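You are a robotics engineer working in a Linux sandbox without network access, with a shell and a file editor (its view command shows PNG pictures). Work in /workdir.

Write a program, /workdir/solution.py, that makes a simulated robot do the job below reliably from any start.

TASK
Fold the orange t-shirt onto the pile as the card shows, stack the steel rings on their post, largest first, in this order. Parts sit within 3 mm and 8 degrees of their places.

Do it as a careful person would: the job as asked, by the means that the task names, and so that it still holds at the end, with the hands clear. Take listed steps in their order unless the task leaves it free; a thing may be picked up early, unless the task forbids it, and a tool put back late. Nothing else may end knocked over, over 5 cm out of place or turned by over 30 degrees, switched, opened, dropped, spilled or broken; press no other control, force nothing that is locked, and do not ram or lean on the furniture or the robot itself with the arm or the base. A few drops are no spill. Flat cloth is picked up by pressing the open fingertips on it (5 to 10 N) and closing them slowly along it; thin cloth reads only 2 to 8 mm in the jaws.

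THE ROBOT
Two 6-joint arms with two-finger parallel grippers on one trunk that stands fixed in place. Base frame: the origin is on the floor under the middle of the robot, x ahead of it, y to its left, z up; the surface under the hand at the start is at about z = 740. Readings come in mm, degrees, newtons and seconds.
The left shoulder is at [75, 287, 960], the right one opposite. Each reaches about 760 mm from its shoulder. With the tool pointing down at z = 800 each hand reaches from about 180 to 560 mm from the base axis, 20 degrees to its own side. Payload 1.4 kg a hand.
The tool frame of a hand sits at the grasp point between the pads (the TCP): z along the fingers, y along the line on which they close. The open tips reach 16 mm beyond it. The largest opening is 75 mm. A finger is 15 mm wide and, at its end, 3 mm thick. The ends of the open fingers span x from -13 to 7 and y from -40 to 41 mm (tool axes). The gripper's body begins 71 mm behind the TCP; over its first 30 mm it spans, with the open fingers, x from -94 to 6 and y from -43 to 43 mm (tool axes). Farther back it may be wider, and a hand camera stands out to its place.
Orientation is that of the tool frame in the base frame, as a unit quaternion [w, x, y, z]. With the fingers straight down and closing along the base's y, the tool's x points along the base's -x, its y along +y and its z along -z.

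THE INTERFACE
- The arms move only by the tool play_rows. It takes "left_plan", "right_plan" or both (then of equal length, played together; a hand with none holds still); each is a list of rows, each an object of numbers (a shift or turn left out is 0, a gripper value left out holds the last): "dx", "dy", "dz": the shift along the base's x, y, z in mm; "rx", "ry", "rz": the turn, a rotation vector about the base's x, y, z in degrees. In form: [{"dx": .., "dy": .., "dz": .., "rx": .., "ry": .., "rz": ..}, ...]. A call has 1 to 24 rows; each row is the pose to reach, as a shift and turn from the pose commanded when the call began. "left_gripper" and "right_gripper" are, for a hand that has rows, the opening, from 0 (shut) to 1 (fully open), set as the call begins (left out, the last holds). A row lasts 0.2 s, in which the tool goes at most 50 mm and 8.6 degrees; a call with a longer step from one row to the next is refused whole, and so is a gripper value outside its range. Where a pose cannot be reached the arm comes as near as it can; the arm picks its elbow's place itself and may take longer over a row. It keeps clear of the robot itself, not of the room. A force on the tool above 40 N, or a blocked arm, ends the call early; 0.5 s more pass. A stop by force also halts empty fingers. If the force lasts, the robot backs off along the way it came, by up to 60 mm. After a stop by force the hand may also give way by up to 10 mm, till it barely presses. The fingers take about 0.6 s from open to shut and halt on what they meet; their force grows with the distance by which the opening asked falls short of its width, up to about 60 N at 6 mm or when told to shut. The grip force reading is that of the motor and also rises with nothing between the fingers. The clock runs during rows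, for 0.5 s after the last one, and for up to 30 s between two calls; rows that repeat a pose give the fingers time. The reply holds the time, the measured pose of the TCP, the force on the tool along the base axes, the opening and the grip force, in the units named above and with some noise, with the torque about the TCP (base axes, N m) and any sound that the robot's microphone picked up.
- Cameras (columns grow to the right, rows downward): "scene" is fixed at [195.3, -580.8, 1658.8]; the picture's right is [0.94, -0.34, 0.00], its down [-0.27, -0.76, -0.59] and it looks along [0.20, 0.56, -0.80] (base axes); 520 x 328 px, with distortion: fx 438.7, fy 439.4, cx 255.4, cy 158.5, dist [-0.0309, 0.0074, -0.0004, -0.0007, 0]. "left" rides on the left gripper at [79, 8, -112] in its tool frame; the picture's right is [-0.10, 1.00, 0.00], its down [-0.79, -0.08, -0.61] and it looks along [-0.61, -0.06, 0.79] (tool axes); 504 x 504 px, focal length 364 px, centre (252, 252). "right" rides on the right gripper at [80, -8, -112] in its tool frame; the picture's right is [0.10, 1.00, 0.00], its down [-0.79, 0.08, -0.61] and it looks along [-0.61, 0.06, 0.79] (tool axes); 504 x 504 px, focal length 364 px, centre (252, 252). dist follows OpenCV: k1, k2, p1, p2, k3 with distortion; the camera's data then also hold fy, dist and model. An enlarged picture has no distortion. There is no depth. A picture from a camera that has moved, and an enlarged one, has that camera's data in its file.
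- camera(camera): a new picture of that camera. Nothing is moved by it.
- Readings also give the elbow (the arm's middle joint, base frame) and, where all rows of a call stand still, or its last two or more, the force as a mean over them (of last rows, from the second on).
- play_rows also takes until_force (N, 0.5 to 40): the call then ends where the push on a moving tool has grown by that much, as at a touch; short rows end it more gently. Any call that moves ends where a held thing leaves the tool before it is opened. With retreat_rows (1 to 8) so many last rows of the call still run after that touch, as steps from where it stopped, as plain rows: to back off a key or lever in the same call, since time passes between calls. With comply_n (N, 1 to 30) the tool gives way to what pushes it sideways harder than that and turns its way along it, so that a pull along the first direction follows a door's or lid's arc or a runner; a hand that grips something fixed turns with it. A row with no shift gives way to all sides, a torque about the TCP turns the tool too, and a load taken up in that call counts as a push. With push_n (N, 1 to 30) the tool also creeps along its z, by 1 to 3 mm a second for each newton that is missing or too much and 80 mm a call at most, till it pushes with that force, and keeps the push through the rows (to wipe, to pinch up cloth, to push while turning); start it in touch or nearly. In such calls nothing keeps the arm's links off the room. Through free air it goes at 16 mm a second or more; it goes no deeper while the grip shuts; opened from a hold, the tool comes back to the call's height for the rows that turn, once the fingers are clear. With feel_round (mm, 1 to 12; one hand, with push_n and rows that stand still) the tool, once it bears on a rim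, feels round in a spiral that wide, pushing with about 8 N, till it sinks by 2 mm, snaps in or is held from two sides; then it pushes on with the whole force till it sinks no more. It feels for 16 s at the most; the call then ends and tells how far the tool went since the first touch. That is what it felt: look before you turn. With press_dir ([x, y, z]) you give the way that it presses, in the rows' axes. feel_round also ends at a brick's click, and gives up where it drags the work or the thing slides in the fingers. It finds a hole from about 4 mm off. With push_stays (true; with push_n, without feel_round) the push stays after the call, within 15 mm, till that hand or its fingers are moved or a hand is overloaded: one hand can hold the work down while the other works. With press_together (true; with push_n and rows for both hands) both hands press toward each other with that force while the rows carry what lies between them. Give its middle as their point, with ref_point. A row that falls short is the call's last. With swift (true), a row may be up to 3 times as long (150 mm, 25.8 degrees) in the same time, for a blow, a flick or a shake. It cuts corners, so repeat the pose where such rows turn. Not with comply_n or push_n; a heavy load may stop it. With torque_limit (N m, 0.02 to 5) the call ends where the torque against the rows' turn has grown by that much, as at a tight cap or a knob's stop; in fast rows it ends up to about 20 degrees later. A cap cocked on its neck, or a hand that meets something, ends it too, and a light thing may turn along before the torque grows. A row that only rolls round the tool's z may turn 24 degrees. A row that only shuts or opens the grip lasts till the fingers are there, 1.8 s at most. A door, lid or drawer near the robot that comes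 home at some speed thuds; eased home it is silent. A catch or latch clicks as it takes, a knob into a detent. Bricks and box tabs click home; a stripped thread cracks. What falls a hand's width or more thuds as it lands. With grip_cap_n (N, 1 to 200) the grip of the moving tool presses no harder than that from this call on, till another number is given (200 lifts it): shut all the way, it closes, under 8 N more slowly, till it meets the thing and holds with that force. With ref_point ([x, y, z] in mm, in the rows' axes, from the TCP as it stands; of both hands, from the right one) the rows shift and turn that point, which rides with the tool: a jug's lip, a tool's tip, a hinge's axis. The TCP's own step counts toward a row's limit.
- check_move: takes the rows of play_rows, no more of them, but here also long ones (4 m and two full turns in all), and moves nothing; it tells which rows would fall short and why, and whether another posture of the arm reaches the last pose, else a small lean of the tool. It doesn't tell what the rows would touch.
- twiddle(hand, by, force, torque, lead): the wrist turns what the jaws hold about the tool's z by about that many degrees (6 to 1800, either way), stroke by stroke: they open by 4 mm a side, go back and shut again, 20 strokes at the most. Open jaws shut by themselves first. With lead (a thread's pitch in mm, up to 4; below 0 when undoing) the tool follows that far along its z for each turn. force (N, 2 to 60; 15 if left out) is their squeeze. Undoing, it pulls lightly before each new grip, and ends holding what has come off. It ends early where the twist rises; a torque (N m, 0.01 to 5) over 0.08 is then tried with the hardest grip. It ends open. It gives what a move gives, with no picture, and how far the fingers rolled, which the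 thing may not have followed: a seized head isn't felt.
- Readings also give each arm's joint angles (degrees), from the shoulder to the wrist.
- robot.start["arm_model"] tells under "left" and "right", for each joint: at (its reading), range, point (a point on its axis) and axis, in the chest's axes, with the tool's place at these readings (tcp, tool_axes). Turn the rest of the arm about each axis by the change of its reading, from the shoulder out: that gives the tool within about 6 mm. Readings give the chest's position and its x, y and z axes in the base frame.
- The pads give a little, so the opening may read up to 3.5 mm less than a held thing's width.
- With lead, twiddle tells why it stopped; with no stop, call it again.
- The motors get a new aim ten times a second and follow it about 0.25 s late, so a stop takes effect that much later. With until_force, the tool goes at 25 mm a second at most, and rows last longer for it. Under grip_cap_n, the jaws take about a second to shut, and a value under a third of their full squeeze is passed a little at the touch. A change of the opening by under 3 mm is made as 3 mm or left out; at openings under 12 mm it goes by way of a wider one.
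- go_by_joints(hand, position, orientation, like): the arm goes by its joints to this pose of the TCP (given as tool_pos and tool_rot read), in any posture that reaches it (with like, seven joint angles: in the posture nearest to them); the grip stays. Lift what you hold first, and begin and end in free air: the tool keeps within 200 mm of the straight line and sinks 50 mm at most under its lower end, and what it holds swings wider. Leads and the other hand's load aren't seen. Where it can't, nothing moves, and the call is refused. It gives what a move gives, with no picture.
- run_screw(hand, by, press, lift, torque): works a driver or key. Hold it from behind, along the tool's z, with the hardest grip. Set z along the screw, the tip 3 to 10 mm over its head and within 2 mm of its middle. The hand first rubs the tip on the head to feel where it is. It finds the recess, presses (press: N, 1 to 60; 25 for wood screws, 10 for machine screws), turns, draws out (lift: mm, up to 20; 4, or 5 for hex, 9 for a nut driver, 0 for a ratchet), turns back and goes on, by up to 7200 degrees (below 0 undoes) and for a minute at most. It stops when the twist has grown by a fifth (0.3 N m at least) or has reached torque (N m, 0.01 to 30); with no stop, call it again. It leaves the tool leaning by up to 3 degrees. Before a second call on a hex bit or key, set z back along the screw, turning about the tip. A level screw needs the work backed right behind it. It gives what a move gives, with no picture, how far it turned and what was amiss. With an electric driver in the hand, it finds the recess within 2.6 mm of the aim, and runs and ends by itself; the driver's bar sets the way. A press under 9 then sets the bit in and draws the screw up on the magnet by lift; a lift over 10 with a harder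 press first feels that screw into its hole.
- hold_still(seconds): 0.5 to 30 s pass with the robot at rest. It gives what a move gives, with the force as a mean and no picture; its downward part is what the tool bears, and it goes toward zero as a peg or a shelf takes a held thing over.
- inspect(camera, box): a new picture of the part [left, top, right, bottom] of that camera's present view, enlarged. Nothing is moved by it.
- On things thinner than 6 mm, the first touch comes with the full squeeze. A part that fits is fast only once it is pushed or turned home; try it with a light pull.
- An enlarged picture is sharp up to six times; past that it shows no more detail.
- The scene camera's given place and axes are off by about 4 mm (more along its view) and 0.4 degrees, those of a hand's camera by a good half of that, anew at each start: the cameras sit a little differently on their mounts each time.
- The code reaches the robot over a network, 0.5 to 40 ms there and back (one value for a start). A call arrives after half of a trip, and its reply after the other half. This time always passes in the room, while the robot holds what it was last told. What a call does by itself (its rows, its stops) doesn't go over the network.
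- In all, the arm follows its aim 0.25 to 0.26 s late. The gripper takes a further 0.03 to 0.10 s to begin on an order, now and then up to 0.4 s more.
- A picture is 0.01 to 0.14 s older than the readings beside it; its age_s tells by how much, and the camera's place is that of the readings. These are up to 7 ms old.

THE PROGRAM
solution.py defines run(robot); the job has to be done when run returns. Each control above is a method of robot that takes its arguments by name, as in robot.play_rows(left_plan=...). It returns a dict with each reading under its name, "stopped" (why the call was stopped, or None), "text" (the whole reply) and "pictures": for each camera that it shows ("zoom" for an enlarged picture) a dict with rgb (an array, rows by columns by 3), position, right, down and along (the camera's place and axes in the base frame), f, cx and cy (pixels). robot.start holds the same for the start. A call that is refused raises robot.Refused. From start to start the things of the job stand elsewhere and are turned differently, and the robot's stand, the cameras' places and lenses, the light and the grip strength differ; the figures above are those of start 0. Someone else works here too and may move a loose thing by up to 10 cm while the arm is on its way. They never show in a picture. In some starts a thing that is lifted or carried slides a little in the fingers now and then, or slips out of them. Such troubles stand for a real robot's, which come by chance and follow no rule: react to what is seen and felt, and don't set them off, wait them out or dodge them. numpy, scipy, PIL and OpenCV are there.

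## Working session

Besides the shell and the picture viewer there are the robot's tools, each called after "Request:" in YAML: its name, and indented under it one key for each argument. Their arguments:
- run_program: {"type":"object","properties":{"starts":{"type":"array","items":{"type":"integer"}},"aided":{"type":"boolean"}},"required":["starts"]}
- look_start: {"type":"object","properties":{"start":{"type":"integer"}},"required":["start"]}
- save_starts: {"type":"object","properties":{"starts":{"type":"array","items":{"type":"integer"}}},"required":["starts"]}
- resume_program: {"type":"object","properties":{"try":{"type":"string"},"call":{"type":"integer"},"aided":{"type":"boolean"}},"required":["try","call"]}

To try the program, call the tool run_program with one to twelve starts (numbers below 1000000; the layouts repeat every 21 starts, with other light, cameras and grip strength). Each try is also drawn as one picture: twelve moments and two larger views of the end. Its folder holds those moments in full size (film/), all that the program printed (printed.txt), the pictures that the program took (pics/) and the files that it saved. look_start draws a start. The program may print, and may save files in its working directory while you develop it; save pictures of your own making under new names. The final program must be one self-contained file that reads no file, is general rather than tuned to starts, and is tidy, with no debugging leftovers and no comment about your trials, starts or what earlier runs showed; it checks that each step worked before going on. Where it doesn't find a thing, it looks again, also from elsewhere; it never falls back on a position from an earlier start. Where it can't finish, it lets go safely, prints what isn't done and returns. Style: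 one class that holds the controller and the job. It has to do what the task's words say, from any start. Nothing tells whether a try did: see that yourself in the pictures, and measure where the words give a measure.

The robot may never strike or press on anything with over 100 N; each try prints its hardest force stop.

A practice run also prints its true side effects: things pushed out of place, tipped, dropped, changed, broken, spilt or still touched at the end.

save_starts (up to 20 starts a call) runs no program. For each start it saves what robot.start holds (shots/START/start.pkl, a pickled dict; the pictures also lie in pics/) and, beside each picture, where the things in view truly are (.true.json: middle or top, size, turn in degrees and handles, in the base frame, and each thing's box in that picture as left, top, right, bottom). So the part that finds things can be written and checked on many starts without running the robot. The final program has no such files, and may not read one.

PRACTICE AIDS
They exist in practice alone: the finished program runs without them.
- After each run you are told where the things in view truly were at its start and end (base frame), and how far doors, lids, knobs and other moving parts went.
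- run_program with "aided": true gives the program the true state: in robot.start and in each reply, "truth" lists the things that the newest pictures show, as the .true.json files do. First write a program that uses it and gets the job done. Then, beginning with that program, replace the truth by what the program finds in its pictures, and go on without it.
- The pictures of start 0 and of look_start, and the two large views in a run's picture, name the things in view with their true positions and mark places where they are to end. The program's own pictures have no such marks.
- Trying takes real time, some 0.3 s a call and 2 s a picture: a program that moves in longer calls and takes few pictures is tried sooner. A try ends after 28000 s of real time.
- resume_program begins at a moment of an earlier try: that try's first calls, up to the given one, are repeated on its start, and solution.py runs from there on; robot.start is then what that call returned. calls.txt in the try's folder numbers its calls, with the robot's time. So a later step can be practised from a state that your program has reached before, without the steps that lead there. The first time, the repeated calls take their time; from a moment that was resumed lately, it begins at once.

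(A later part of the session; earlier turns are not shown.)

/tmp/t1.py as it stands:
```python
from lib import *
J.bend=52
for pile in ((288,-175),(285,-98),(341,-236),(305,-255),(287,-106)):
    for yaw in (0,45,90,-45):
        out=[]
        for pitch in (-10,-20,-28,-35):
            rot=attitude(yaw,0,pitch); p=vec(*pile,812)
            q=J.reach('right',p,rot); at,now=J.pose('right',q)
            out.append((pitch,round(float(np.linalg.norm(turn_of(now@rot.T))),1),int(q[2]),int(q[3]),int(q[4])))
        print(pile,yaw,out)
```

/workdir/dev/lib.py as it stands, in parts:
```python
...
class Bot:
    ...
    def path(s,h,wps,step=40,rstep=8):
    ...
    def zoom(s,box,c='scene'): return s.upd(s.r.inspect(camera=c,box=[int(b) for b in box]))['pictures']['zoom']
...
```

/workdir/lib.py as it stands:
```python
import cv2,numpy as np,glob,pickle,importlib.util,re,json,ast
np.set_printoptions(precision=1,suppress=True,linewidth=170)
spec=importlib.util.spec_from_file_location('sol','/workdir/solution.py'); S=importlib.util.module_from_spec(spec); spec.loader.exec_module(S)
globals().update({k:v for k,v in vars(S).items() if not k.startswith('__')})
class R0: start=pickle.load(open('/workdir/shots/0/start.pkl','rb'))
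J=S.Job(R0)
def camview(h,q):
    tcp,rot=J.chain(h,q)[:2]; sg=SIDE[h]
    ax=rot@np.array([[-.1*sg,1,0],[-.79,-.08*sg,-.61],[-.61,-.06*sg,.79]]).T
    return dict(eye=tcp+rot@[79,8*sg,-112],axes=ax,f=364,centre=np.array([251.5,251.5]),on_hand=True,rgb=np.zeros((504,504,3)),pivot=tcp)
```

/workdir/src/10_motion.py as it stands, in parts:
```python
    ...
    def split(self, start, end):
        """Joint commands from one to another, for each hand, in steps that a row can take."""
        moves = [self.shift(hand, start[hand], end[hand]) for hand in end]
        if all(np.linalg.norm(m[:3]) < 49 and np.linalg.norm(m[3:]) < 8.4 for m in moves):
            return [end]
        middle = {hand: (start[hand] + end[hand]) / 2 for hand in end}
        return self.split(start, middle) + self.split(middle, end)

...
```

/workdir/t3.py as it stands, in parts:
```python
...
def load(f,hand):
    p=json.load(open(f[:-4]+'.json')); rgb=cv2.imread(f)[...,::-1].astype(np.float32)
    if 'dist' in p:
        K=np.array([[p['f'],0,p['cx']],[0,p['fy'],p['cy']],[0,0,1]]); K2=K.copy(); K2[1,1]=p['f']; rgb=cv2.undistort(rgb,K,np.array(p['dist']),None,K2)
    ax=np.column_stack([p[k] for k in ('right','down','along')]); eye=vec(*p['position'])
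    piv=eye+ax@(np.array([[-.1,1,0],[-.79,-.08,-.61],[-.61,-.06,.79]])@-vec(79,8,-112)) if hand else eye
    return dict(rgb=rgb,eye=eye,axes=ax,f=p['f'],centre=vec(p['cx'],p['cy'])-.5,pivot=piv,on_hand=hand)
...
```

```bash
cd /workdir; sed -i '1i import sys; sys.path.insert(0,"/workdir")' /tmp/t1.py; python3 /tmp/t1.py; for v in 022 025 027 030; do echo "#### $v"; grep -n "def let_go" -A9 src_$v/35_fold.py; grep -n "self.let_go" src_$v/35_fold.py; done; sed -n 52,92p src_025/35_fold.py; sed -n 189,200p src_025/35_fold.py
```

```text
(288, -175) 0 [(-10, 0.0, 113, 50, 86), (-20, 0.0, 104, 61, 83), (-28, 0.0, 95, 69, 80), (-35, 0.0, 88, 76, 79)]
(288, -175) 45 [(-10, 0.0, 112, 51, 92), (-20, 0.0, 101, 62, 93), (-28, 0.0, 93, 71, 95), (-35, 0.0, 85, 79, 96)]
(288, -175) 90 [(-10, 0.0, 121, 46, 97), (-20, 0.0, 114, 52, 104), (-28, 0.0, 108, 58, 108), (-35, 0.0, 103, 64, 112)]
(288, -175) -45 [(-10, 0.0, 124, 43, 81), (-20, 0.0, 119, 48, 73), (-28, 0.0, 115, 53, 68), (-35, 0.0, 111, 57, 64)]
(285, -98) 0 [(-10, 0.0, 104, 53, 84), (-20, 0.0, 94, 63, 79), (-28, 0.0, 86, 72, 76), (-35, 0.0, 78, 79, 73)]
(285, -98) 45 [(-10, 0.0, 99, 57, 90), (-20, 0.0, 86, 69, 90), (-28, 0.0, 75, 80, 91), (-35, 3.3, 70, 85, 91)]
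(285, -98) 90 [(-10, 0.0, 105, 52, 96), (-20, 0.0, 96, 61, 101), (-28, 0.0, 89, 69, 105), (-35, 0.0, 82, 77, 108)]
(285, -98) -45 [(-10, 0.0, 118, 43, 80), (-20, 0.0, 115, 45, 71), (-28, 0.0, 113, 48, 64), (-35, 0.0, 109, 52, 59)]
(341, -236) 0 [(-10, 0.0, 103, 55, 88), (-20, 0.0, 92, 67, 86), (-28, 0.0, 82, 76, 85), (-35, 0.2, 73, 85, 85)]
(341, -236) 45 [(-10, 0.0, 106, 53, 94), (-20, 0.0, 96, 64, 97), (-28, 0.0, 87, 72, 100), (-35, 0.0, 79, 80, 102)]
(341, -236) 90 [(-10, 0.0, 118, 44, 98), (-20, 0.0, 114, 49, 107), (-28, 0.0, 110, 53, 113), (-35, 0.0, 106, 58, 117)]
(341, -236) -45 [(-10, 0.0, 112, 48, 82), (-20, 0.0, 105, 56, 76), (-28, 0.0, 98, 63, 71), (-35, 0.0, 93, 69, 68)]
(305, -255) 0 [(-10, 0.0, 115, 51, 88), (-20, 0.0, 104, 61, 87), (-28, 0.0, 96, 70, 86), (-35, 0.0, 88, 77, 86)]
(305, -255) 45 [(-10, 0.0, 117, 49, 94), (-20, 0.0, 108, 58, 98), (-28, 0.0, 101, 66, 100), (-35, 0.0, 94, 73, 102)]
(305, -255) 90 [(-10, 0.0, 129, 41, 99), (-20, 0.0, 125, 45, 107), (-28, 0.0, 121, 49, 112), (-35, 0.0, 117, 53, 117)]
(305, -255) -45 [(-10, 0.0, 122, 46, 83), (-20, 0.0, 115, 53, 77), (-28, 0.0, 109, 60, 73), (-35, 0.0, 103, 66, 70)]
(287, -106) 0 [(-10, 0.0, 105, 53, 84), (-20, 0.0, 95, 63, 79), (-28, 0.0, 86, 72, 76), (-35, 0.0, 79, 79, 74)]
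(287, -106) 45 [(-10, 0.0, 100, 56, 90), (-20, 0.0, 87, 69, 91), (-28, 0.0, 77, 79, 91), (-35, 2.6, 71, 85, 91)]
(287, -106) 90 [(-10, 0.0, 107, 51, 96), (-20, 0.0, 98, 60, 102), (-28, 0.0, 91, 68, 105), (-35, 0.0, 84, 75, 108)]
(287, -106) -45 [(-10, 0.0, 119, 43, 80), (-20, 0.0, 116, 46, 71), (-28, 0.0, 113, 49, 65), (-35, 0.0, 109, 53, 59)]
#### 022
86:    def let_go(self, hands, onward, width, wipe):
87-        """Opens the jaws and draws them away low, so that the trailing finger smooths out the pinch."""
88-        self.grip(hands, width)
89-        ways = [onward * wipe * k / 4 + UP * k for k in (1, 2, 3)] + [onward * wipe + 12 * UP]
90-        ways += [ways[-1] + UP * rise for rise in (25, 65)]
91-        self.follow({hand: [(self.aim(hand)[0] + way, self.aim(hand)[1]) for way in ways] for hand in hands},
92-                    give=(1.2, 1.2, 2))
93-
94-    def shove(self, start, end, spin=0.0, force=9):
95-        """Slides and spins the cloth on the table under the left hand's open fingertips."""
79:        self.let_go([hand], onward, 24, 55)
211:        self.let_go(HANDS, axes[:, 0], 30, 52)
247:        self.let_go(HANDS, self.frame(self.pile)[1][:, 0], o['open'], taken + 28)
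#### 025
87:    def let_go(self, hands, onward, width, wipe, rise):
88-        """Opens the jaws and draws them away low, so that the trailing finger smooths out the pinch."""
89-        self.grip(hands, width)
90-        ways = [(onward * wipe + UP * rise) * k / 4 for k in (1, 2, 3)]
91-        ways += [onward * wipe + UP * (rise + more) for more in (8, 33, 73)]
92-        self.follow({hand: [(self.aim(hand)[0] + way, self.aim(hand)[1]) for way in ways] for hand in hands},
93-                    give=(1.2, 1.2, 2))
94-
95-    def shove(self, start, end, spin=0.0, force=8):
96-        """Slides and spins the cloth on the table under the left hand's open fingertips."""
80:        self.let_go([hand], onward, 24, 55, 4)
196:        self.let_go(HANDS, self.frame(hem)[1][:, 0], 26, 44, o['rise'])
232:        self.let_go(HANDS, self.frame(self.pile)[1][:, 0], o['open'], taken + 10, o['up'])
#### 027
87:    def let_go(self, hands, onward, width, wipe, rise):
88-        """Opens the jaws and draws them away low, so that the trailing finger smooths out the pinch."""
89-        self.grip(hands, width)
90-        ways = [(onward * wipe + UP * rise) * k / 4 for k in (1, 2, 3)]
91-        ways += [onward * wipe + UP * (rise + more) for more in (8, 33, 73)]
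92-        self.follow({hand: [(self.aim(hand)[0] + way, self.aim(hand)[1]) for way in ways] for hand in hands},
93-                    give=(1.2, 1.2, 2))
94-
95-    def shove(self, start, end, spin=0.0, force=8):
96-        """Slides and spins the cloth on the table under the left hand's open fingertips."""
80:        self.let_go([hand], onward, 24, 55, 4)
180:        self.let_go(HANDS, FREE, width, 0, 20)
208:        self.let_go(HANDS, self.frame(hem)[1][:, 0], 26, 44, o['rise'])
243:        self.let_go(HANDS, -self.frame(self.pile)[1][:, 0], o['open'], 4, 20)
#### 030
119:    def let_go(self, hands, back, width):
120-        """Opens the jaws, draws them back out of the cloth, and lifts them."""
121-        self.grip(hands, width)
122-        ways = [back / 2, back + 6 * UP, back + 22 * UP, back + 45 * UP, back + 75 * UP]
123-        self.follow({hand: [(self.aim(hand)[0] + way, self.aim(hand)[1]) for way in ways] for hand in hands},
124-                    give=(1.2, 1.2, 2))
125-
126-    def shove(self, start, end, spin=0.0, force=8):
127-        """Slides and spins the cloth on the table under the left hand's open fingertips."""
128-        hand = 'left'
105:            self.let_go([hand], FREE, width)
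116:        self.let_go([hand], 22 * side * self.over_cuff(side, 1)[:, 1] + 6 * UP, 28)
204:        self.let_go(HANDS, FREE, width)
230:        self.let_go(HANDS, 8 * UP - 10 * self.frame(hem)[1][:, 0], 34)
260:        self.let_go(HANDS, 10 * UP, o['open'])
    def turn_in(self, side, edge, slant, fold, lean, arch, bulge, level):
        """Pinches an edge of the spread shirt, which faces the hem by a slant, and lays it over a fold."""
        hand, width = 'left', 30
        origin, axes = self.frame(self.shirt)
        along, out = axes[:, 0], side * axes[:, 1]
        cos, sin = np.cos(np.radians(slant)), np.sin(np.radians(slant))
        border, beyond, onward = origin + edge[0] * along + edge[1] * out, cos * out - sin * along, -cos * out - sin * along

        def rot(share):
            return turn(along * side * lean * share) @ attitude(self.shirt[2] + side * slant * (1 - 2 * share))

        place = border - beyond * (2 + width / 2)
        self.travel({hand: (place + 85 * UP, rot(0))}, width, give=LEVEL)
        self.move({hand: (place + 26 * UP, rot(0))}, pace=20, hold=1, give=LEVEL)
        self.settle([hand], 4, 1)
        place += beyond * (self.edge_near(self.look(hand), border + 3 * UP, beyond, half=30) or 0)
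        self.touch_down({hand: (place + 2 * UP, rot(0))}, 5, LEVEL)
        if not self.pinch([hand], width, -beyond * width / 2, 5, 2):
            return False
        start, reach = place - beyond * width / 2, edge[1] - cos * (2 + width) - fold
        end = origin + (edge[0] + sin * (18 + width)) * along + (fold - reach + 3) * out
        path = []
        for share in np.linspace(0, 1, 6 + int(reach / 10))[1:]:
            rise, way = np.sin(np.pi * share), (1 - np.cos(np.pi * share)) / 2
            path.append((start + (end - start) * way - bulge * rise ** 2 * along
                         + (2 + (level - 2) * way + arch * rise) * UP, rot(share)))
        self.follow({hand: path}, give=LEVEL)
        held = self.opening(hand) > 0.8
        self.let_go([hand], onward, 24, 55, 4)
        return held

    def fold_side(self, side):
        o = self.o
        return self.turn_in(side, CUFF, 29, o['e'], o['lean'], o['arch'], o['bulge'], 16 + 3 * side)

    def let_go(self, hands, onward, width, wipe, rise):
        """Opens the jaws and draws them away low, so that the trailing finger smooths out the pinch."""
        self.grip(hands, width)
        ways = [(onward * wipe + UP * rise) * k / 4 for k in (1, 2, 3)]
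        ways += [onward * wipe + UP * (rise + more) for more in (8, 33, 73)]
        self.follow({hand: [(self.aim(hand)[0] + way, self.aim(hand)[1]) for way in ways] for hand in hands},
        self.carry(path + [self.pair(hem, end - 30, levels + 62, spread, last)], hold=1)
        ends, sides = np.transpose([self.corner(hand, self.ahead(hem, shoulders), half, level, -1)
                                    for hand, level in zip(HANDS, levels)])
        spread = sides.mean() + vec(0.5, -0.5) * np.clip(np.ptp(sides), np.ptp(spread) - 2, np.ptp(spread) + 6)
        ends = end + ends.mean() + np.clip(ends - ends.mean(), -6, 6)
        self.carry([self.pair(hem, ends - back, levels + height, spread, last)
                    for back, height in ((20, 54), (10, 44), (3, 33), (0, 24))])
        self.let_go(HANDS, self.frame(hem)[1][:, 0], 26, 44, o['rise'])
        return True

    def left_behind(self, hand, edge, reach):
        """What share of the table under a lifted hand is still covered with cloth."""
```

```bash
cd /workdir; ls runs | cut -c1-3 | uniq -c | tail -16 | tr '\n' ' '; for r in 025 027; do for d in runs/${r}_start*; do echo == $d $(grep -E "^\{" $d/log.txt | cut -c1-250); grep -E "  laid|  freed|^o[2]" $d/log.txt | head -3 | cut -c1-130; done; done
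```

```text
      1 018      12 019      12 020       1 021      12 022       1 023       1 024      12 025       1 026      12 027      12 028       1 029      12 030      12 031       1 032      12 033 == runs/025_start1008 {'e': 92, 'lean': 30, 'bulge': 20, 'arch': 47, 't1': 30, 'drag': 10, 'over': 0, 'open': 30, 'x': 320, 'hem': (36, -4, -3, 4), 'short': 58, 'rise': 16, 'top': (68, -16, 7, 5), 'low': 16, 'up': 6}
o2 [[197, 227, 6], [194, 365, 6], [521, 221, 20], [536, 331, 19], [609, 283, 2]] top 33.0
  laid [[197, -42, 29], [211, 89, 41], [165, -45, 11], [182, 74, 12], [254, 18, 2]] top 55.0
  freed [[215, -42, 24], [234, 85, 25], [165, -45, 13], [181, 74, 14], [254, 18, 2]] top 47.0
== runs/025_start1030 {'e': 92, 'lean': 30, 'bulge': 20, 'arch': 47, 't1': 30, 'drag': 10, 'over': 0, 'open': 30, 'x': 320, 'hem': (36, -4, -3, 4), 'short': 58, 'rise': 16, 'top': (66, -26, 7, 4), 'low': 26, 'up': 6}
o2 [[202, 218, 6], [188, 350, 10], [542, 279, 38], [547, 331, 12], [608, 316, 2]] top 42.0
  laid [[185, -29, 44], [201, 70, 29], [185, -32, 17], [194, 25, 9], [252, 2, 2]] top 62.0
  freed [[234, -26, 27], [215, 72, 24], [181, -33, 24], [194, 25, 11], [252, 2, 2]] top 53.0
== runs/025_start1052 {'e': 92, 'lean': 30, 'bulge': 20, 'arch': 47, 't1': 30, 'drag': 10, 'over': 0, 'open': 30, 'x': 320, 'hem': (36, -4, -3, 4), 'short': 70, 'rise': 16, 'top': (74, -10, 6, 7), 'low': 16, 'up': 6}
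o2 [[209, 202, 6], [194, 338, 8], [553, 279, 24], [543, 330, 11], [606, 338, 2]] top 47.0
  laid [[204, -60, 40], [225, 71, 33], [183, -66, 9], [195, 4, 12], [258, -3, 2]] top 58.0
  freed [[248, -61, 21], [235, 69, 21], [183, -66, 11], [194, 4, 13], [258, -3, 2]] top 49.0
== runs/025_start1075 {'e': 92, 'lean': 30, 'bulge': 20, 'arch': 47, 't1': 30, 'drag': 10, 'over': 0, 'open': 30, 'x': 320, 'hem': (36, -4, -3, 4), 'short': 70, 'rise': 32, 'top': (68, -16, 7, 5), 'low': 26, 'up': 6}
o2 [[229, 95, 6], [227, 228, 12], [584, 149, 19], [566, 208, 13], [644, 196, 2]] top 39.0
  laid [[239, -35, 33], [241, 75, 22], [230, -41, 7], [216, 17, 7], [289, -8, 2]] top 51.0
  freed [[276, -27, 19], [246, 77, 22], [230, -42, 9], [216, 18, 9], [289, -8, 2]] top 49.0
== runs/025_start1097 {'e': 92, 'lean': 30, 'bulge': 20, 'arch': 47, 't1': 30, 'drag': 10, 'over': 0, 'open': 30, 'x': 320, 'hem': (36, -4, -3, 4), 'short': 58, 'rise': 32, 'top': (66, -26, 7, 4), 'low': 16, 'up': 6}
o2 [[240, 234, 8], [231, 390, 7], [583, 292, 23], [571, 363, 14], [656, 315, 2]] top 42.0
  laid [[202, -82, 37], [206, 69, 33], [173, -49, 8], [175, 48, 6], [251, -6, 2]] top 52.0
  freed [[242, -73, 31], [230, 65, 29], [173, -49, 9], [175, 49, 8], [252, -6, 2]] top 51.0
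== runs/025_start1120 {'e': 92, 'lean': 30, 'bulge': 20, 'arch': 47, 't1': 30, 'drag': 10, 'over': 0, 'open': 30, 'x': 320, 'hem': (36, -4, -3, 4), 'short': 58, 'rise': 32, 'top': (74, -10, 6, 7), 'low': 26, 'up': 6}
o2 [[212, 212, 6], [189, 341, 7], [524, 211, 17], [565, 280, 16], [615, 272, 2]] top 35.0
  laid [[205, -49, 22], [199, 67, 36], [180, -52, 11], [206, 19, 14], [254, 23, 2]] top 54.0
  freed [[213, -50, 20], [220, 65, 21], [181, -52, 13], [206, 20, 16], [255, 24, 2]] top 49.0
== runs/025_start1142 {'e': 92, 'lean': 30, 'bulge': 20, 'arch': 47, 't1': 30, 'drag': 10, 'over': 0, 'open': 30, 'x': 320, 'hem': (32, -8, 5, 4), 'short': 70, 'rise': 16, 'top': (68, -16, 7, 5), 'low': 16, 'up': 6}
o2 [[197, 219, 6], [185, 350, 6], [534, 277, 39], [541, 342, 10], [608, 316, 2]] top 44.0
  laid [[209, -46, 36], [228, 71, 35], [221, -33, 18], [227, 28, 8], [286, -11, 2]] top 56.0
  freed [[237, -50, 30], [239, 70, 29], [220, -33, 19], [227, 28, 10], [287, -11, 2]] top 50.0
== runs/025_start1165 {'e': 92, 'lean': 30, 'bulge': 20, 'arch': 47, 't1': 30, 'drag': 10, 'over': 0, 'open': 30, 'x': 320, 'hem': (32, -8, 5, 4), 'short': 70, 'rise': 16, 'top': (66, -26, 7, 4), 'low': 26, 'up': 6}
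o2 [[203, 199, 6], [197, 336, 6], [544, 234, 26], [543, 329, 14], [618, 293, 2]] top 27.0
  laid [[-167, 22, 120], [-155, -105, 201], [-72, 108, 72], [-104, 82, 143], [-109, 153, 137]] top 234.0
  freed [[-139, 0, 126], [-75, -175, 71], [-97, 108, 25], [-76, 102, 54], [-119, 156, 9]] top 129.0
== runs/025_start1188 {'e': 92, 'lean': 30, 'bulge': 20, 'arch': 47, 't1': 30, 'drag': 10, 'over': 0, 'open': 30, 'x': 320, 'hem': (32, -8, 5, 4), 'short': 58, 'rise': 16, 'top': (74, -10, 6, 7), 'low': 16, 'up': 6}
o2 [[204, 230, 6], [189, 369, 6], [541, 278, 25], [541, 338, 17], [616, 328, 2]] top 40.0
  laid [[186, -53, 30], [170, 62, 35], [161, -54, 8], [165, 24, 13], [239, 14, 2]] top 51.0
  freed [[219, -49, 29], [187, 63, 46], [161, -54, 10], [165, 24, 14], [239, 14, 2]] top 51.0
== runs/025_start1211 {'e': 92, 'lean': 30, 'bulge': 20, 'arch': 47, 't1': 30, 'drag': 10, 'over': 0, 'open': 30, 'x': 320, 'hem': (32, -8, 5, 4), 'short': 58, 'rise': 32, 'top': (68, -16, 7, 5), 'low': 26, 'up': 6}
o2 [[190, 122, 7], [187, 280, 9], [544, 195, 21], [507, 284, 16], [608, 244, 2]] top 35.0
  laid [[-51, 203, 10], [-14, 131, 13], [22, -38, 42], [-11, -46, 51], [34, -4, 78]] top 90.0
  freed [[-51, 203, 10], [-13, 131, 13], [22, -38, 43], [-12, -46, 50], [93, -7, 55]] top 93.0
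== runs/025_start1236 {'e': 92, 'lean': 30, 'bulge': 20, 'arch': 47, 't1': 30, 'drag': 10, 'over': 0, 'open': 30, 'x': 320, 'hem': (32, -8, 5, 4), 'short': 70, 'rise': 32, 'top': (66, -26, 7, 4), 'low': 16, 'up': 6}
o2 [[213, 241, 6], [214, 376, 7], [560, 299, 26], [550, 365, 13], [625, 334, 2]] top 33.0
== runs/025_start1258 {'e': 92, 'lean': 30, 'bulge': 20, 'arch': 47, 't1': 30, 'drag': 10, 'over': 0, 'open': 30, 'x': 320, 'hem': (32, -8, 5, 4), 'short': 70, 'rise': 32, 'top': (74, -10, 6, 7), 'low': 26, 'up': 6}
o2 [[196, 125, 7], [194, 272, 9], [544, 180, 24], [533, 260, 15], [613, 224, 2]] top 36.0
  laid [[223, -65, 27], [234, 77, 27], [196, -45, 9], [192, 36, 9], [263, -10, 2]] top 45.0
  freed [[241, -63, 23], [237, 75, 23], [196, -46, 9], [191, 36, 10], [263, -10, 2]] top 45.0
== runs/027_start1260 {'e': 99, 'lean': 30, 'bulge': 20, 'arch': 47, 't1': 30, 'x': 325, 'hem': (38, 3, -2, 4), 'slide': 1, 'short': 62, 'rise': 20, 'top': (40, 5, -4, 4), 'drag': 12, 'dip': 15, 'low': 20, 'open': 50}
o2 [[197, 226, 6], [185, 380, 7], [533, 275, 22], [547, 318, 20], [613, 302, 2]] top 43.0
  laid [[157, -80, 44], [163, 57, 36], [132, -51, 14], [156, -1, 11], [218, -23, 2]] top 60.0
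  freed [[221, -82, 17], [216, 66, 31], [132, -50, 15], [155, -1, 14], [218, -23, 2]] top 52.0
== runs/027_start1282 {'e': 99, 'lean': 30, 'bulge': 20, 'arch': 47, 't1': 30, 'x': 325, 'hem': (38, 3, -2, 4), 'slide': 1, 'short': 62, 'rise': 20, 'top': (54, 5, -4, 4), 'drag': 12, 'dip': 15, 'low': 32, 'open': 50}
o2 [[197, 211, 6], [182, 352, 6], [531, 276, 32], [539, 313, 15], [604, 306, 2]] top 47.0
  laid [[183, -63, 29], [190, 64, 33], [167, -36, 17], [179, 2, 14], [242, -6, 2]] top 55.0
  freed [[234, -48, 28], [205, 68, 27], [165, -36, 20], [179, 3, 15], [242, -6, 2]] top 50.0
== runs/027_start1304 {'e': 99, 'lean': 30, 'bulge': 20, 'arch': 47, 't1': 30, 'x': 325, 'hem': (38, 3, -2, 4), 'slide': 1, 'short': 62, 'rise': 20, 'top': (46, 0, 4, 5), 'drag': 12, 'dip': 15, 'low': 20, 'open': 75}
o2 [[202, 198, 7], [187, 329, 7], [551, 309, 30], [525, 312, 15], [600, 338, 2]] top 44.0
  laid [[186, -70, 40], [187, 55, 33], [193, -32, 19], [174, -19, 11], [247, -7, 2]] top 58.0
  freed [[235, -67, 24], [205, 60, 29], [192, -32, 23], [173, -19, 12], [247, -7, 2]] top 49.0
== runs/027_start1327 {'e': 99, 'lean': 30, 'bulge': 20, 'arch': 47, 't1': 30, 'x': 325, 'hem': (38, 3, -2, 4), 'slide': 1, 'short': 62, 'rise': 20, 'top': (40, 5, -4, 4), 'drag': 30, 'dip': 5, 'low': 32, 'open': 75}
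o2 [[226, 89, 7], [224, 237, 8], [566, 161, 44], [563, 187, 16], [641, 193, 2]] top 48.0
  laid [[226, -52, 35], [239, 83, 30], [200, -21, 16], [195, 4, 14], [271, 3, 2]] top 53.0
  freed [[266, -44, 17], [249, 86, 26], [200, -22, 19], [196, 4, 15], [272, 2, 2]] top 47.0
== runs/027_start1349 {'e': 99, 'lean': 30, 'bulge': 20, 'arch': 47, 't1': 30, 'x': 325, 'hem': (38, 3, -2, 4), 'slide': 1, 'short': 62, 'rise': 20, 'top': (54, 5, -4, 4), 'drag': 30, 'dip': 5, 'low': 20, 'open': 50}
o2 [[232, 222, 7], [231, 391, 6], [578, 274, 18], [566, 364, 10], [656, 316, 2]] top 27.0
  laid [[176, -72, 38], [179, 91, 29], [157, -37, 9], [148, 55, 4], [236, 3, 2]] top 55.0
  freed [[244, -71, 19], [204, 97, 30], [156, -37, 11], [148, 55, 5], [236, 3, 2]] top 47.0
== runs/027_start1372 {'e': 99, 'lean': 30, 'bulge': 20, 'arch': 47, 't1': 30, 'x': 325, 'hem': (38, 3, -2, 4), 'slide': 1, 'short': 62, 'rise': 20, 'top': (46, 0, 4, 5), 'drag': 30, 'dip': 5, 'low': 32, 'open': 50}
o2 [[195, 242, 7], [195, 329, 6], [531, 235, 26], [549, 260, 10], [608, 267, 2]] top 44.0
  laid [[183, 0, 50], [195, 74, 33], [169, -38, 9], [193, -7, 10], [252, -6, 2]] top 56.0
  freed [[241, 1, 20], [195, 83, 29], [168, -38, 10], [193, -7, 9], [252, -7, 2]] top 57.0
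== runs/027_start1394 {'e': 99, 'lean': 30, 'bulge': 20, 'arch': 47, 't1': 30, 'x': 325, 'hem': (38, 3, -2, 4), 'slide': 0.4, 'short': 62, 'rise': 20, 'top': (40, 5, -4, 4), 'drag': 12, 'dip': 15, 'low': 20, 'open': 75}
o2 [[195, 200, 6], [181, 353, 6], [529, 279, 29], [531, 312, 12], [605, 307, 2]] top 38.0
  laid [[180, -77, 30], [191, 71, 35], [163, -39, 18], [174, 7, 10], [246, -2, 2]] top 50.0
  freed [[233, -69, 27], [217, 75, 24], [162, -37, 21], [174, 8, 10], [246, -2, 2]] top 50.0
== runs/027_start1418 {'e': 99, 'lean': 30, 'bulge': 20, 'arch': 47, 't1': 30, 'x': 325, 'hem': (38, 3, -2, 4), 'slide': 0.4, 'short': 62, 'rise': 20, 'top': (54, 5, -4, 4), 'drag': 12, 'dip': 15, 'low': 32, 'open': 75}
o2 [[205, 137, 7], [196, 290, 6], [543, 189, 20], [537, 216, 16], [621, 244, 2]] top 26.0
  laid [[189, -69, 40], [195, 68, 31], [169, -49, 9], [165, -22, 13], [250, -4, 2]] top 56.0
  freed [[230, -63, 27], [212, 70, 23], [169, -50, 11], [165, -22, 14], [250, -4, 2]] top 54.0
== runs/027_start1440 {'e': 99, 'lean': 30, 'bulge': 20, 'arch': 47, 't1': 30, 'x': 325, 'hem': (38, 3, -2, 4), 'slide': 0.4, 'short': 62, 'rise': 20, 'top': (46, 0, 4, 5), 'drag': 12, 'dip': 15, 'low': 20, 'open': 50}
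o2 [[208, 226, 8], [187, 367, 7], [532, 278, 31], [552, 314, 16], [613, 313, 2]] top 37.0
  laid [[199, -52, 27], [207, 79, 31], [183, -10, 10], [200, 21, 15], [259, 25, 2]] top 54.0
  freed [[219, -48, 24], [230, 86, 37], [183, -11, 14], [200, 21, 15], [259, 25, 2]] top 53.0
== runs/027_start1463 {'e': 99, 'lean': 30, 'bulge': 20, 'arch': 47, 't1': 30, 'x': 325, 'hem': (38, 3, -2, 4), 'slide': 0.4, 'short': 62, 'rise': 20, 'top': (40, 5, -4, 4), 'drag': 30, 'dip': 5, 'low': 32, 'open': 50}
o2 [[190, 122, 7], [164, 371, 2], [505, 482, 2], [508, 255, 20], [589, 279, 2]] top 39.0
  laid [[-28, -96, 7], [19, 146, 2], [283, 199, 1], [313, -49, 18], [395, -38, 2]] top 40.0
  freed [[-28, -96, 7], [19, 146, 2], [283, 199, 1], [313, -49, 18], [395, -38, 2]] top 40.0
== runs/027_start1488 {'e': 99, 'lean': 30, 'bulge': 20, 'arch': 47, 't1': 30, 'x': 325, 'hem': (38, 3, -2, 4), 'slide': 0.4, 'short': 62, 'rise': 20, 'top': (54, 5, -4, 4), 'drag': 30, 'dip': 5, 'low': 20, 'open': 75}
o2 [[201, 225, 7], [213, 367, 5], [567, 316, 28], [526, 377, 13], [625, 324, 2]] top 36.0
  laid [[180, -72, 33], [194, 63, 27], [188, -34, 11], [161, 54, 9], [250, -13, 2]] top 49.0
  freed [[235, -67, 25], [204, 62, 23], [188, -34, 11], [160, 54, 10], [250, -12, 2]] top 45.0
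== runs/027_start1510 {'e': 99, 'lean': 30, 'bulge': 20, 'arch': 47, 't1': 30, 'x': 325, 'hem': (38, 3, -2, 4), 'slide': 0.4, 'short': 62, 'rise': 20, 'top': (46, 0, 4, 5), 'drag': 30, 'dip': 5, 'low': 32, 'open': 75}
o2 [[191, 107, 7], [194, 268, 9], [544, 170, 13], [496, 204, 8], [608, 229, 2]] top 35.0
  laid [[199, -64, 35], [213, 79, 27], [179, -44, 5], [141, 0, 6], [253, 0, 2]] top 50.0
  freed [[231, -61, 17], [221, 78, 23], [179, -45, 6], [140, 0, 6], [253, 0, 2]] top 49.0
```

```bash
cd /workdir; for d in runs/031_start*; do echo == $d; grep -E "cuff |down|shut|laid t|turned" $d/log.txt | head -11 | sed -E 's/t=[0-9.]+ rt=[0-9]+ //' | cut -c1-150 | grep -v "^  cuff" | head -8; done
```

```text
== runs/031_start1512
  [21] down [0.0, 0.0] | [493.4  77.2 742.3] e[ 0.7 -1.5 -2.7] z[ 0.1 -0. ] Fz9.3 o29.9
  [23] shut | [502.4  95.5 744. ] e[2.8 3.5 1.5] z[ 0.1 -0. ] Fz3.6 o2.7
  [24] laid | [499.8 306.8 757.4] e[-2.8 -2.5 -0.6] z[-0.   0.4] Fz1.7 o2.7
  turned -1 True [[5, -79, 7], [3, 164, 2], [351, 244, 2], [341, 57, 17], [433, -8, 2]] top 24.0
  [34] down [0.0, 0.0] | [483.  521.9 742. ] e[-0.6 -0.4 -4. ] z[0. 0.] Fz5.7 o29.9
  [36] shut | [493.5 507.3 742.5] e[ 2.2 -2.   1.9] z[0.1 0. ] Fz4.6 o2.9
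  [37] laid | [499.8 296.  761.9] e[-2.7  3.6 -2.1] z[ 0.  -0.4] Fz0.7 o2.7
  turned 1 True [[6, -78, 7], [5, 85, 7], [329, -58, 22], [341, 59, 11], [433, -2, 2]] top 35.0
== runs/031_start1786
  [20] down [0.0, 0.0] | [500.8  87.6 743.3] e[-1.3 -0.6 -1. ] z[ 0.1 -0. ] Fz5.3 o30.0
  [22] shut | [507.6 100.9 742.7] e[-0.5 -1.   0.8] z[ 0.1 -0. ] Fz10.2 o4.5
  [23] laid | [495.1 313.7 757.5] e[ 0.2 -2.  -0.5] z[-0.   0.4] Fz1.2 o4.2
  turned -1 True [[12, -69, 6], [6, 164, 2], [352, 244, 2], [373, 9, 24], [434, -10, 2]] top 31.0
  [34] down [0.0, 0.0] | [462.1 520.  741.5] e[-0.2  0.3  2.6] z[ 0. -0.] Fz9.0 o30.0
  [36] shut | [472.9 504.7 741.8] e[ 2.2 -2.5  0.8] z[ 0. -0.] Fz6.3 o3.0
  [37] laid | [492.2 299.  763.2] e[-2.3  2.9 -0.8] z[ 0.  -0.4] Fz0.8 o3.0
  turned 1 True [[16, -69, 6], [9, 82, 7], [367, -17, 24], [373, 18, 21], [435, 3, 2]] top 38.0
== runs/031_start1808
  [20] down [0.0, 0.0] | [516.5  80.6 744.7] e[ 2.4 -1.1 -2.1] z[ 0.1 -0.1] Fz6.6 o30.0
  [22] shut | [519.5  98.5 744.3] e[-0.2  2.9  0.9] z[ 0.1 -0.1] Fz7.0 o3.8
  [23] laid | [500.3 313.5 758.1] e[-0.5 -1.8  0.1] z[-0.1  0.4] Fz0.7 o1.9
  turned -1 True [[5, -78, 7], [1, 166, 2], [349, 250, 2], [357, -1, 25], [433, -2, 2]] top 29.0
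  [33] down [0.0, 0.0] | [460.  527.9 741.2] e[-0.2 -0.9 -2.5] z[-0.  0.] Fz6.2 o30.0
  [35] shut | [468.8 512.9 740.7] e[-0.2 -3.7  0.6] z[-0. -0.] Fz5.8 o2.9
  [36] laid | [500.2 304.2 766.2] e[-1.7  3.7  2.2] z[ 0.  -0.4] Fz1.5 o2.9
  turned 1 True [[7, -79, 7], [13, 73, 6], [368, -5, 43], [362, 3, 19], [433, 3, 2]] top 45.0
== runs/031_start1831
  [21] down [0.0, 0.0] | [533.4 -39.7 749.8] e[0.4 0.4 1. ] z[ 0.4 -0.2] Fz6.3 o30.0
  [23] shut | [541.5 -24.1 750.7] e[2.2 2.3 1.6] z[ 0.4 -0.2] Fz3.6 o4.3
  [24] laid | [533.4 185.1 762.2] e[ 2.8 -7.   4.2] z[0.2 0.5] Fz1.6 o3.9
  turned -1 True [[8, -74, 7], [6, 167, 2], [352, 248, 2], [357, 31, 22], [435, -5, 2]] top 28.0
  [35] down [0.0, 0.0] | [500.1 401.4 740.8] e[-2.8  0.5  2.3] z[-0. -0.] Fz7.5 o30.0
  [37] shut | [512.8 385.4 741.3] e[ 1.8 -2.9  1. ] z[ 0. -0.] Fz4.9 o2.7
  [38] laid | [527.4 177.7 760.2] e[-6.   4.3 -3.8] z[ 0.  -0.4] Fz0.0 o2.7
  turned 1 True [[8, -73, 7], [13, 74, 6], [359, -22, 31], [356, 33, 14], [433, 5, 2]] top 44.0
== runs/031_start1853
  [23] down [4.0, 0.0] | [537.1 101.8 743.3] e[1.1 4.1 0.9] z[ 0.2 -0.1] Fz8.1 o29.9
  [25] shut | [547.3 114.7 744.4] e[4.3 3.8 1.6] z[ 0.2 -0.1] Fz5.4 o2.7
  [26] laid | [549.9 320.2 760.5] e[ 4.4 -1.9  2.5] z[0.1 0.5] Fz0.1 o2.7
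  turned -1 True [[9, -74, 7], [1, 167, 2], [347, 252, 2], [350, 46, 26], [433, 0, 2]] top 32.0
  [39] down [4.0, 0.0] | [524.1 523.6 741.8] e[ 0.7 -1.4  2. ] z[0.2 0.1] Fz10.5 o29.9
  [41] shut | [536.4 505.4 743.1] e[ 5.6 -6.5  0.9] z[0.2 0.1] Fz3.6 o2.7
  [42] laid | [552.9 305.5 767.1] e[5.1 3.4 3.1] z[ 0.1 -0.5] Fz1.2 o2.7
  turned 1 True [[12, -69, 7], [25, 59, 6], [379, -10, 25], [342, 68, 11], [431, 13, 2]] top 30.0
== runs/031_start1876
  [20] down [0.0, 0.0] | [509.9  56.2 744.3] e[ 2.1  0.3 -1.9] z[ 0.2 -0.1] Fz5.4 o30.0
  [22] shut | [514.7  75.7 744.4] e[ 0.7  6.2 -0.4] z[ 0.2 -0.1] Fz4.0 o2.7
  [23] laid | [503.4 280.8 756.3] e[-2.7 -4.8 -1.7] z[-0.   0.4] Fz0.2 o2.7
  turned -1 True [[9, -75, 7], [5, 165, 2], [351, 245, 2], [366, 4, 28], [434, -8, 2]] top 31.0
  [33] down [0.0, 0.0] | [475.8 493.1 740.5] e[-1.3 -0.6 -3.1] z[-0. -0.] Fz6.5 o30.0
  [35] shut | [487.  478.  740.6] e[ 1.9 -3.1  1.2] z[ 0. -0.] Fz4.8 o2.9
  [36] laid | [504.3 266.9 764. ] e[-0.5  4.  -0. ] z[ 0.  -0.4] Fz0.5 o2.7
  turned 1 True [[14, -71, 7], [9, 83, 7], [364, -6, 38], [371, 14, 19], [435, 9, 2]] top 44.0
== runs/031_start1898
  [19] down [0.0, 0.0] | [503.6  81.9 744.2] e[ 1.4 -0.2 -2.2] z[ 0.1 -0. ] Fz4.6 o30.0
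  [21] shut | [511.   99.5 745.7] e[2.8 3.7 2.2] z[ 0.1 -0. ] Fz3.3 o2.8
  [22] laid | [494.8 312.9 756.3] e[-1.2 -4.1 -1.7] z[-0.   0.4] Fz1.0 o2.8
  turned -1 True [[8, -70, 6], [4, 164, 2], [352, 242, 2], [367, 7, 28], [433, -12, 2]] top 34.0
  [32] down [0.0, 0.0] | [464.3 525.3 742.2] e[-1.8 -0.8 -1.8] z[-0. -0.] Fz4.2 o30.0
  [34] shut | [473.8 510.7 741.5] e[-0.5 -2.9  0.7] z[ 0. -0.] Fz7.6 o2.8
  [35] laid | [495.7 301.4 764. ] e[-0.4  4.4 -0. ] z[ 0.  -0.4] Fz1.6 o2.4
  turned 1 True [[14, -70, 6], [13, 75, 6], [360, 21, 47], [372, 16, 20], [434, 1, 2]] top 50.0
== runs/031_start1922
  [20] down [0.0, 0.0] | [508.7  18.8 743.5] e[ 0.3  0.5 -1.7] z[ 0.2 -0.1] Fz7.0 o29.8
  [22] shut | [516.4  30.5 742.9] e[ 1.6 -1.3  0.7] z[ 0.2 -0.1] Fz9.6 o2.5
  [23] laid | [512.3 237.3 760.2] e[ 4.5 -5.8  2.2] z[0.  0.4] Fz0.0 o2.3
  turned -1 True [[12, -71, 6], [5, 165, 2], [352, 247, 2], [347, 53, 16], [436, -6, 2]] top 25.0
  [33] down [0.0, 0.0] | [479.9 446.5 742.2] e[-1.2  0.5 -3.4] z[-0.  0.] Fz8.1 o30.0
  [35] shut | [490.1 432.2 742.1] e[ 0.9 -1.2  0.9] z[ 0. -0.] Fz6.2 o2.7
  [36] laid | [504.9 226.8 762.7] e[-2.5  2.9 -1.3] z[ 0.  -0.4] Fz1.4 o2.7
  turned 1 True [[15, -71, 6], [9, 70, 7], [344, -54, 23], [345, 60, 14], [436, 7, 2]] top 25.0
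== runs/031_start1944
  [22] down [0.0, 0.0] | [507.9 105.2 742.9] e[ 4.4 11.9  2.2] z[ 0.1 -0. ] Fz8.0 o29.8
  [24] shut | [512.6 116.2 742.9] e[2.8 9.3 1.1] z[ 0.1 -0. ] Fz6.1 o2.8
  [25] laid | [510.4 328.4 764. ] e[7.3 4.8 6. ] z[-0.   0.4] Fz0.8 o2.8
  turned -1 True [[18, -41, 6], [5, 164, 2], [350, 245, 2], [373, 19, 26], [433, -8, 2]] top 29.0
  [37] down [0.0, 0.0] | [473.  526.4 742.5] e[-3.6 -3.1 -4.1] z[0. 0.] Fz6.0 o30.1
  [39] shut | [483.  510.9 743.4] e[-1.4 -5.7  1.5] z[ 0. -0.] Fz3.2 o4.7
  [40] laid | [505.4 303.3 765.3] e[-0.8  3.5  1.3] z[ 0.  -0.4] Fz0.6 o4.3
  turned 1 True [[17, -39, 6], [10, 54, 6], [367, -5, 35], [376, 19, 14], [432, 8, 2]] top 44.0
== runs/031_start1967
  [20] down [0.0, 0.0] | [488.1  21.6 739.6] e[-3.   0.4  2.8] z[ 0.2 -0.1] Fz7.1 o29.9
  [22] shut | [500.7  37.5 739.7] e[3.2 2.9 1.5] z[ 0.2 -0.1] Fz3.0 o4.4
  [23] laid | [490.4 232.4 757.5] e[-3.1 -4.9 -0.5] z[-0.   0.4] Fz1.4 o2.2
  turned -1 True [[7, -90, 7], [2, 161, 2], [348, 249, 2], [356, -21, 18], [435, -3, 2]] top 29.0
  [33] down [0.0, 0.0] | [466.3 439.4 743. ] e[ 0.5  2.  -1.2] z[0. 0.] Fz6.3 o29.9
  [35] shut | [475.5 423.9 742.7] e[ 1.6 -0.9  0.8] z[ 0. -0.] Fz7.9 o3.7
  [36] laid | [491.7 225.4 763.8] e[-2.6  4.2 -0.2] z[ 0.  -0.4] Fz1.2 o3.7
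  turned 1 True [[8, -89, 7], [13, 75, 6], [367, 1, 45], [358, -20, 16], [435, 1, 2]] top 46.0
== runs/031_start1992
  [20] down [0.0, 0.0] | [511.9  98.1 744.1] e[-1.1 -0.  -3.4] z[ 0.1 -0.1] Fz5.8 o30.0
  [22] shut | [521.7 116.4 743.4] e[2.1 4.8 0.7] z[ 0.1 -0. ] Fz7.1 o3.0
  [23] laid | [516.6 330.  756. ] e[-1.4 -1.5 -2. ] z[-0.   0.4] Fz1.1 o2.6
  turned -1 True [[2, -77, 7], [0, 166, 2], [347, 247, 2], [335, 60, 16], [431, -5, 2]] top 24.0
  [34] down [0.0, 0.0] | [495.3 543.2 744. ] e[ 0.3 -0.6 -1.4] z[0.1 0.1] Fz5.5 o30.0
  [36] shut | [504.9 526.1 744.9] e[ 2.  -4.9  2.2] z[0.1 0.1] Fz4.2 o4.3
  [37] laid | [516.  318.6 762.6] e[-0.4  2.1 -1.4] z[ 0.  -0.4] Fz1.9 o4.3
  turned 1 True [[7, -79, 7], [12, 73, 7], [348, -55, 22], [332, 61, 16], [432, 3, 2]] top 26.0
== runs/031_start2014
  [21] down [0.0, 0.0] | [494.1  -3.  744.5] e[ 1.2  1.1 -1.1] z[ 0.2 -0.1] Fz5.3 o29.8
  [23] shut | [502.2  12.2 745.2] e[2.6 2.9 1. ] z[ 0.2 -0.1] Fz3.7 o2.5
  [24] laid | [496.3 217.8 757.2] e[-1.7 -3.6 -0.8] z[-0.   0.4] Fz0.5 o2.3
  turned -1 True [[9, -77, 7], [6, 165, 2], [353, 247, 2], [347, 55, 14], [436, -6, 2]] top 23.0
  [34] down [0.0, 0.0] | [474.6 424.4 742.1] e[-1.8  0.1 -3. ] z[-0. -0.] Fz5.1 o30.0
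  [36] shut | [488.  409.  742.1] e[ 4.  -2.4  1.1] z[ 0. -0.] Fz6.5 o2.7
  [37] laid | [495.1 206.8 765.5] e[-1.   2.3  1.5] z[ 0.  -0.4] Fz0.9 o2.7
  turned 1 True [[14, -79, 7], [13, 74, 6], [347, -59, 21], [348, 60, 10], [438, 1, 2]] top 24.0
```

```bash
cd /workdir; ls runs/033_start2089/pics | head; cat > /tmp/t2.py <<'E'
import sys; sys.path.insert(0,'/workdir')
from lib import *
def ts(rgb):
    r,g,b=cv2.split(cv2.GaussianBlur(np.float32(rgb),(0,0),.8)); s=(r-b)/(r+10)
    return np.median(s[b>np.percentile(b,80)]), np.median(s[(s>0.6)&(r>60)]) if ((s>0.6)&(r>60)).sum()>500 else 0
for d in sorted(glob.glob('/workdir/runs/03[13]_start*')):
    o=[]
    for c in ('left','right','scene'):
        f=sorted(glob.glob(d+f'/pics/*_{c}.png'))
        if c=='scene' and not f: f=sorted(glob.glob(d+'/pics/*zoom.png'))
        o.append([np.round(ts(cv2.imread(x)[...,::-1]),2).tolist() for x in f[:2]])
    print(d[-9:],o)
E
python3 /tmp/t2.py; python3 - <<'E'
import sys; sys.path.insert(0,'/workdir')
from lib import *
for n in range(20):
    st=pickle.load(open(f'/workdir/shots/{n}/start.pkl','rb')); o=[]
    for c,p in st['pictures'].items():
        r,g,b=cv2.split(cv2.GaussianBlur(np.float32(p['rgb']),(0,0),.8)); s=(r-b)/(r+10)
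        o.append((c,round(float(np.median(s[b>np.percentile(b,80)])),2),int(np.percentile(b,80))))
    print(n,o)
E
```

```text
000_left.json
000_left.png
000_right.json
000_right.png
000_scene.json
000_scene.png
004_right.json
004_right.png
006_right.json
006_right.png
start1512 [[[0.1599999964237213, 0.7099999785423279], [0.20000000298023224, 0.7099999785423279]], [[0.12999999523162842, 0.6800000071525574], [0.14000000059604645, 0.7300000190734863]], [[0.10999999940395355, 0.699999988079071]]]
start1786 [[[0.25999999046325684, 0.7400000095367432], [0.25999999046325684, 0.7400000095367432]], [[0.1599999964237213, 0.6899999976158142], [0.1599999964237213, 0.7400000095367432]], [[0.1599999964237213, 0.6899999976158142]]]
start1808 [[[0.1599999964237213, 0.699999988079071], [0.17000000178813934, 0.699999988079071]], [[0.20999999344348907, 0.75], [0.20999999344348907, 0.7599999904632568]], [[0.23999999463558197, 0.7200000286102295]]]
start1831 [[[0.12999999523162842, 0.6600000262260437], [0.1899999976158142, 0.699999988079071]], [[0.10000000149011612, 0.6800000071525574], [0.10999999940395355, 0.7099999785423279]], [[0.14000000059604645, 0.6299999952316284]]]
start1853 [[[0.18000000715255737, 0.7099999785423279], [0.18000000715255737, 0.7099999785423279]], [[0.1599999964237213, 0.6600000262260437], [0.12999999523162842, 0.7300000190734863]], [[0.1899999976158142, 0.699999988079071]]]
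start1876 [[[0.20999999344348907, 0.7200000286102295], [0.20999999344348907, 0.7200000286102295]], [[0.20000000298023224, 0.75], [0.20000000298023224, 0.75]], [[0.14000000059604645, 0.6899999976158142]]]
start1898 [[[0.1599999964237213, 0.6899999976158142], [0.15000000596046448, 0.699999988079071]], [[0.15000000596046448, 0.6800000071525574], [0.15000000596046448, 0.7400000095367432]], [[0.09000000357627869, 0.6800000071525574]]]
start1922 [[[0.18000000715255737, 0.699999988079071], [0.1899999976158142, 0.7099999785423279]], [[0.12999999523162842, 0.6899999976158142], [0.12999999523162842, 0.7400000095367432]], [[0.14000000059604645, 0.6800000071525574]]]
start1944 [[[0.14000000059604645, 0.6899999976158142], [0.15000000596046448, 0.699999988079071]], [[0.20999999344348907, 0.699999988079071], [0.2199999988079071, 0.7599999904632568]], [[0.1899999976158142, 0.7200000286102295]]]
start1967 [[[0.18000000715255737, 0.699999988079071], [0.1899999976158142, 0.7099999785423279]], [[0.15000000596046448, 0.6899999976158142], [0.15000000596046448, 0.7400000095367432]], [[0.15000000596046448, 0.699999988079071]]]
start1992 [[[0.20000000298023224, 0.7099999785423279], [0.20000000298023224, 0.7200000286102295]], [[0.23000000417232513, 0.7099999785423279], [0.23000000417232513, 0.7599999904632568]], [[0.10000000149011612, 0.6499999761581421]]]
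start2014 [[[0.20000000298023224, 0.6899999976158142], [0.20999999344348907, 0.7099999785423279]], [[0.23000000417232513, 0.7200000286102295], [0.23000000417232513, 0.7699999809265137]], [[0.20999999344348907, 0.6600000262260437]]]
start2019 [[[0.2199999988079071, 0.7200000286102295], [0.23000000417232513, 0.7300000190734863]], [[0.11999999731779099, 0.699999988079071], [0.12999999523162842, 0.7300000190734863]], [[0.14000000059604645, 0.6800000071525574]]]
start2043 [[[0.1599999964237213, 0.699999988079071], [0.1599999964237213, 0.699999988079071]], [[0.2199999988079071, 0.6700000166893005], [0.20999999344348907, 0.7599999904632568]], [[0.23000000417232513, 0.7200000286102295]]]
start2067 [[[0.1899999976158142, 0.7099999785423279], [0.20000000298023224, 0.7200000286102295]], [[0.23000000417232513, 0.7599999904632568], [0.23000000417232513, 0.7599999904632568]], [[0.2199999988079071, 0.7200000286102295]]]
start2089 [[[0.38999998569488525, 0.7799999713897705], [0.3700000047683716, 0.7900000214576721]], [[0.23999999463558197, 0.7400000095367432], [0.23999999463558197, 0.7699999809265137]], [[0.1599999964237213, 0.6899999976158142]]]
start2113 [[[0.2199999988079071, 0.7200000286102295], [0.23000000417232513, 0.7300000190734863]], [[0.20999999344348907, 0.7200000286102295], [0.20999999344348907, 0.7599999904632568]], [[0.14000000059604645, 0.6899999976158142]]]
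start2136 [[[0.20999999344348907, 0.7200000286102295], [0.2199999988079071, 0.7200000286102295]], [[0.20000000298023224, 0.75], [0.20000000298023224, 0.75]], [[0.20999999344348907, 0.6899999976158142]]]
start2158 [[[0.12999999523162842, 0.6899999976158142], [0.14000000059604645, 0.6899999976158142]], [[0.23000000417232513, 0.7200000286102295], [0.23999999463558197, 0.7699999809265137]], [[0.09000000357627869, 0.6499999761581421]]]
start2180 [[[0.18000000715255737, 0.7099999785423279], [0.1899999976158142, 0.7099999785423279]], [[0.18000000715255737, 0.75], [0.17000000178813934, 0.75]], [[0.11999999731779099, 0.6499999761581421]]]
start2203 [[[0.1599999964237213, 0.6899999976158142], [0.17000000178813934, 0.699999988079071]], [[0.1599999964237213, 0.7099999785423279], [0.15000000596046448, 0.7400000095367432]], [[0.15000000596046448, 0.6899999976158142]]]
start2209 [[[0.20000000298023224, 0.7099999785423279], [0.20999999344348907, 0.7200000286102295]], [[0.25999999046325684, 0.7699999809265137], [0.25999999046325684, 0.7699999809265137]], [[0.2199999988079071, 0.7200000286102295]]]
start2234 [[[0.2199999988079071, 0.7200000286102295], [0.2199999988079071, 0.7300000190734863]], [[0.2199999988079071, 0.7099999785423279], [0.2199999988079071, 0.7599999904632568]], [[0.25999999046325684, 0.7200000286102295]]]
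start2249 [[[0.27000001072883606, 0.7400000095367432], [0.2800000011920929, 0.75]], [[0.25, 0.7200000286102295], [0.25, 0.7799999713897705]], [[0.23999999463558197, 0.7200000286102295]]]
0 [('scene', 0.02, 169), ('right', 0.04, 166), ('left', 0.05, 197)]
1 [('scene', 0.05, 166), ('right', 0.16, 179), ('left', 0.14, 184)]
2 [('scene', 0.12, 153), ('right', 0.14, 168), ('left', 0.16, 152)]
3 [('scene', 0.18, 116), ('right', 0.14, 176), ('left', 0.23, 139)]
4 [('scene', 0.12, 138), ('right', 0.2, 167), ('left', 0.16, 159)]
5 [('scene', 0.21, 127), ('right', 0.18, 149), ('left', 0.19, 172)]
6 [('scene', 0.23, 144), ('right', 0.21, 172), ('left', 0.21, 170)]
7 [('scene', 0.22, 112), ('right', 0.21, 149), ('left', 0.2, 123)]
8 [('scene', 0.2, 140), ('right', 0.15, 149), ('left', 0.18, 163)]
9 [('scene', 0.14, 114), ('right', 0.16, 151), ('left', 0.24, 138)]
10 [('scene', 0.18, 147), ('right', 0.2, 161), ('left', 0.2, 158)]
11 [('scene', 0.14, 139), ('right', 0.21, 145), ('left', 0.18, 163)]
12 [('scene', 0.13, 126), ('right', 0.08, 148), ('left', 0.1, 152)]
13 [('scene', 0.19, 115), ('right', 0.19, 150), ('left', 0.17, 151)]
14 [('scene', 0.17, 126), ('right', 0.21, 146), ('left', 0.21, 144)]
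15 [('scene', 0.15, 160), ('right', 0.09, 172), ('left', 0.16, 155)]
16 [('scene', 0.16, 126), ('right', 0.22, 139), ('left', 0.25, 131)]
17 [('scene', 0.21, 123), ('right', 0.21, 147), ('left', 0.29, 127)]
18 [('scene', 0.23, 133), ('right', 0.21, 157), ('left', 0.23, 137)]
19 [('scene', 0.19, 116), ('right', 0.18, 137), ('left', 0.21, 137)]
```

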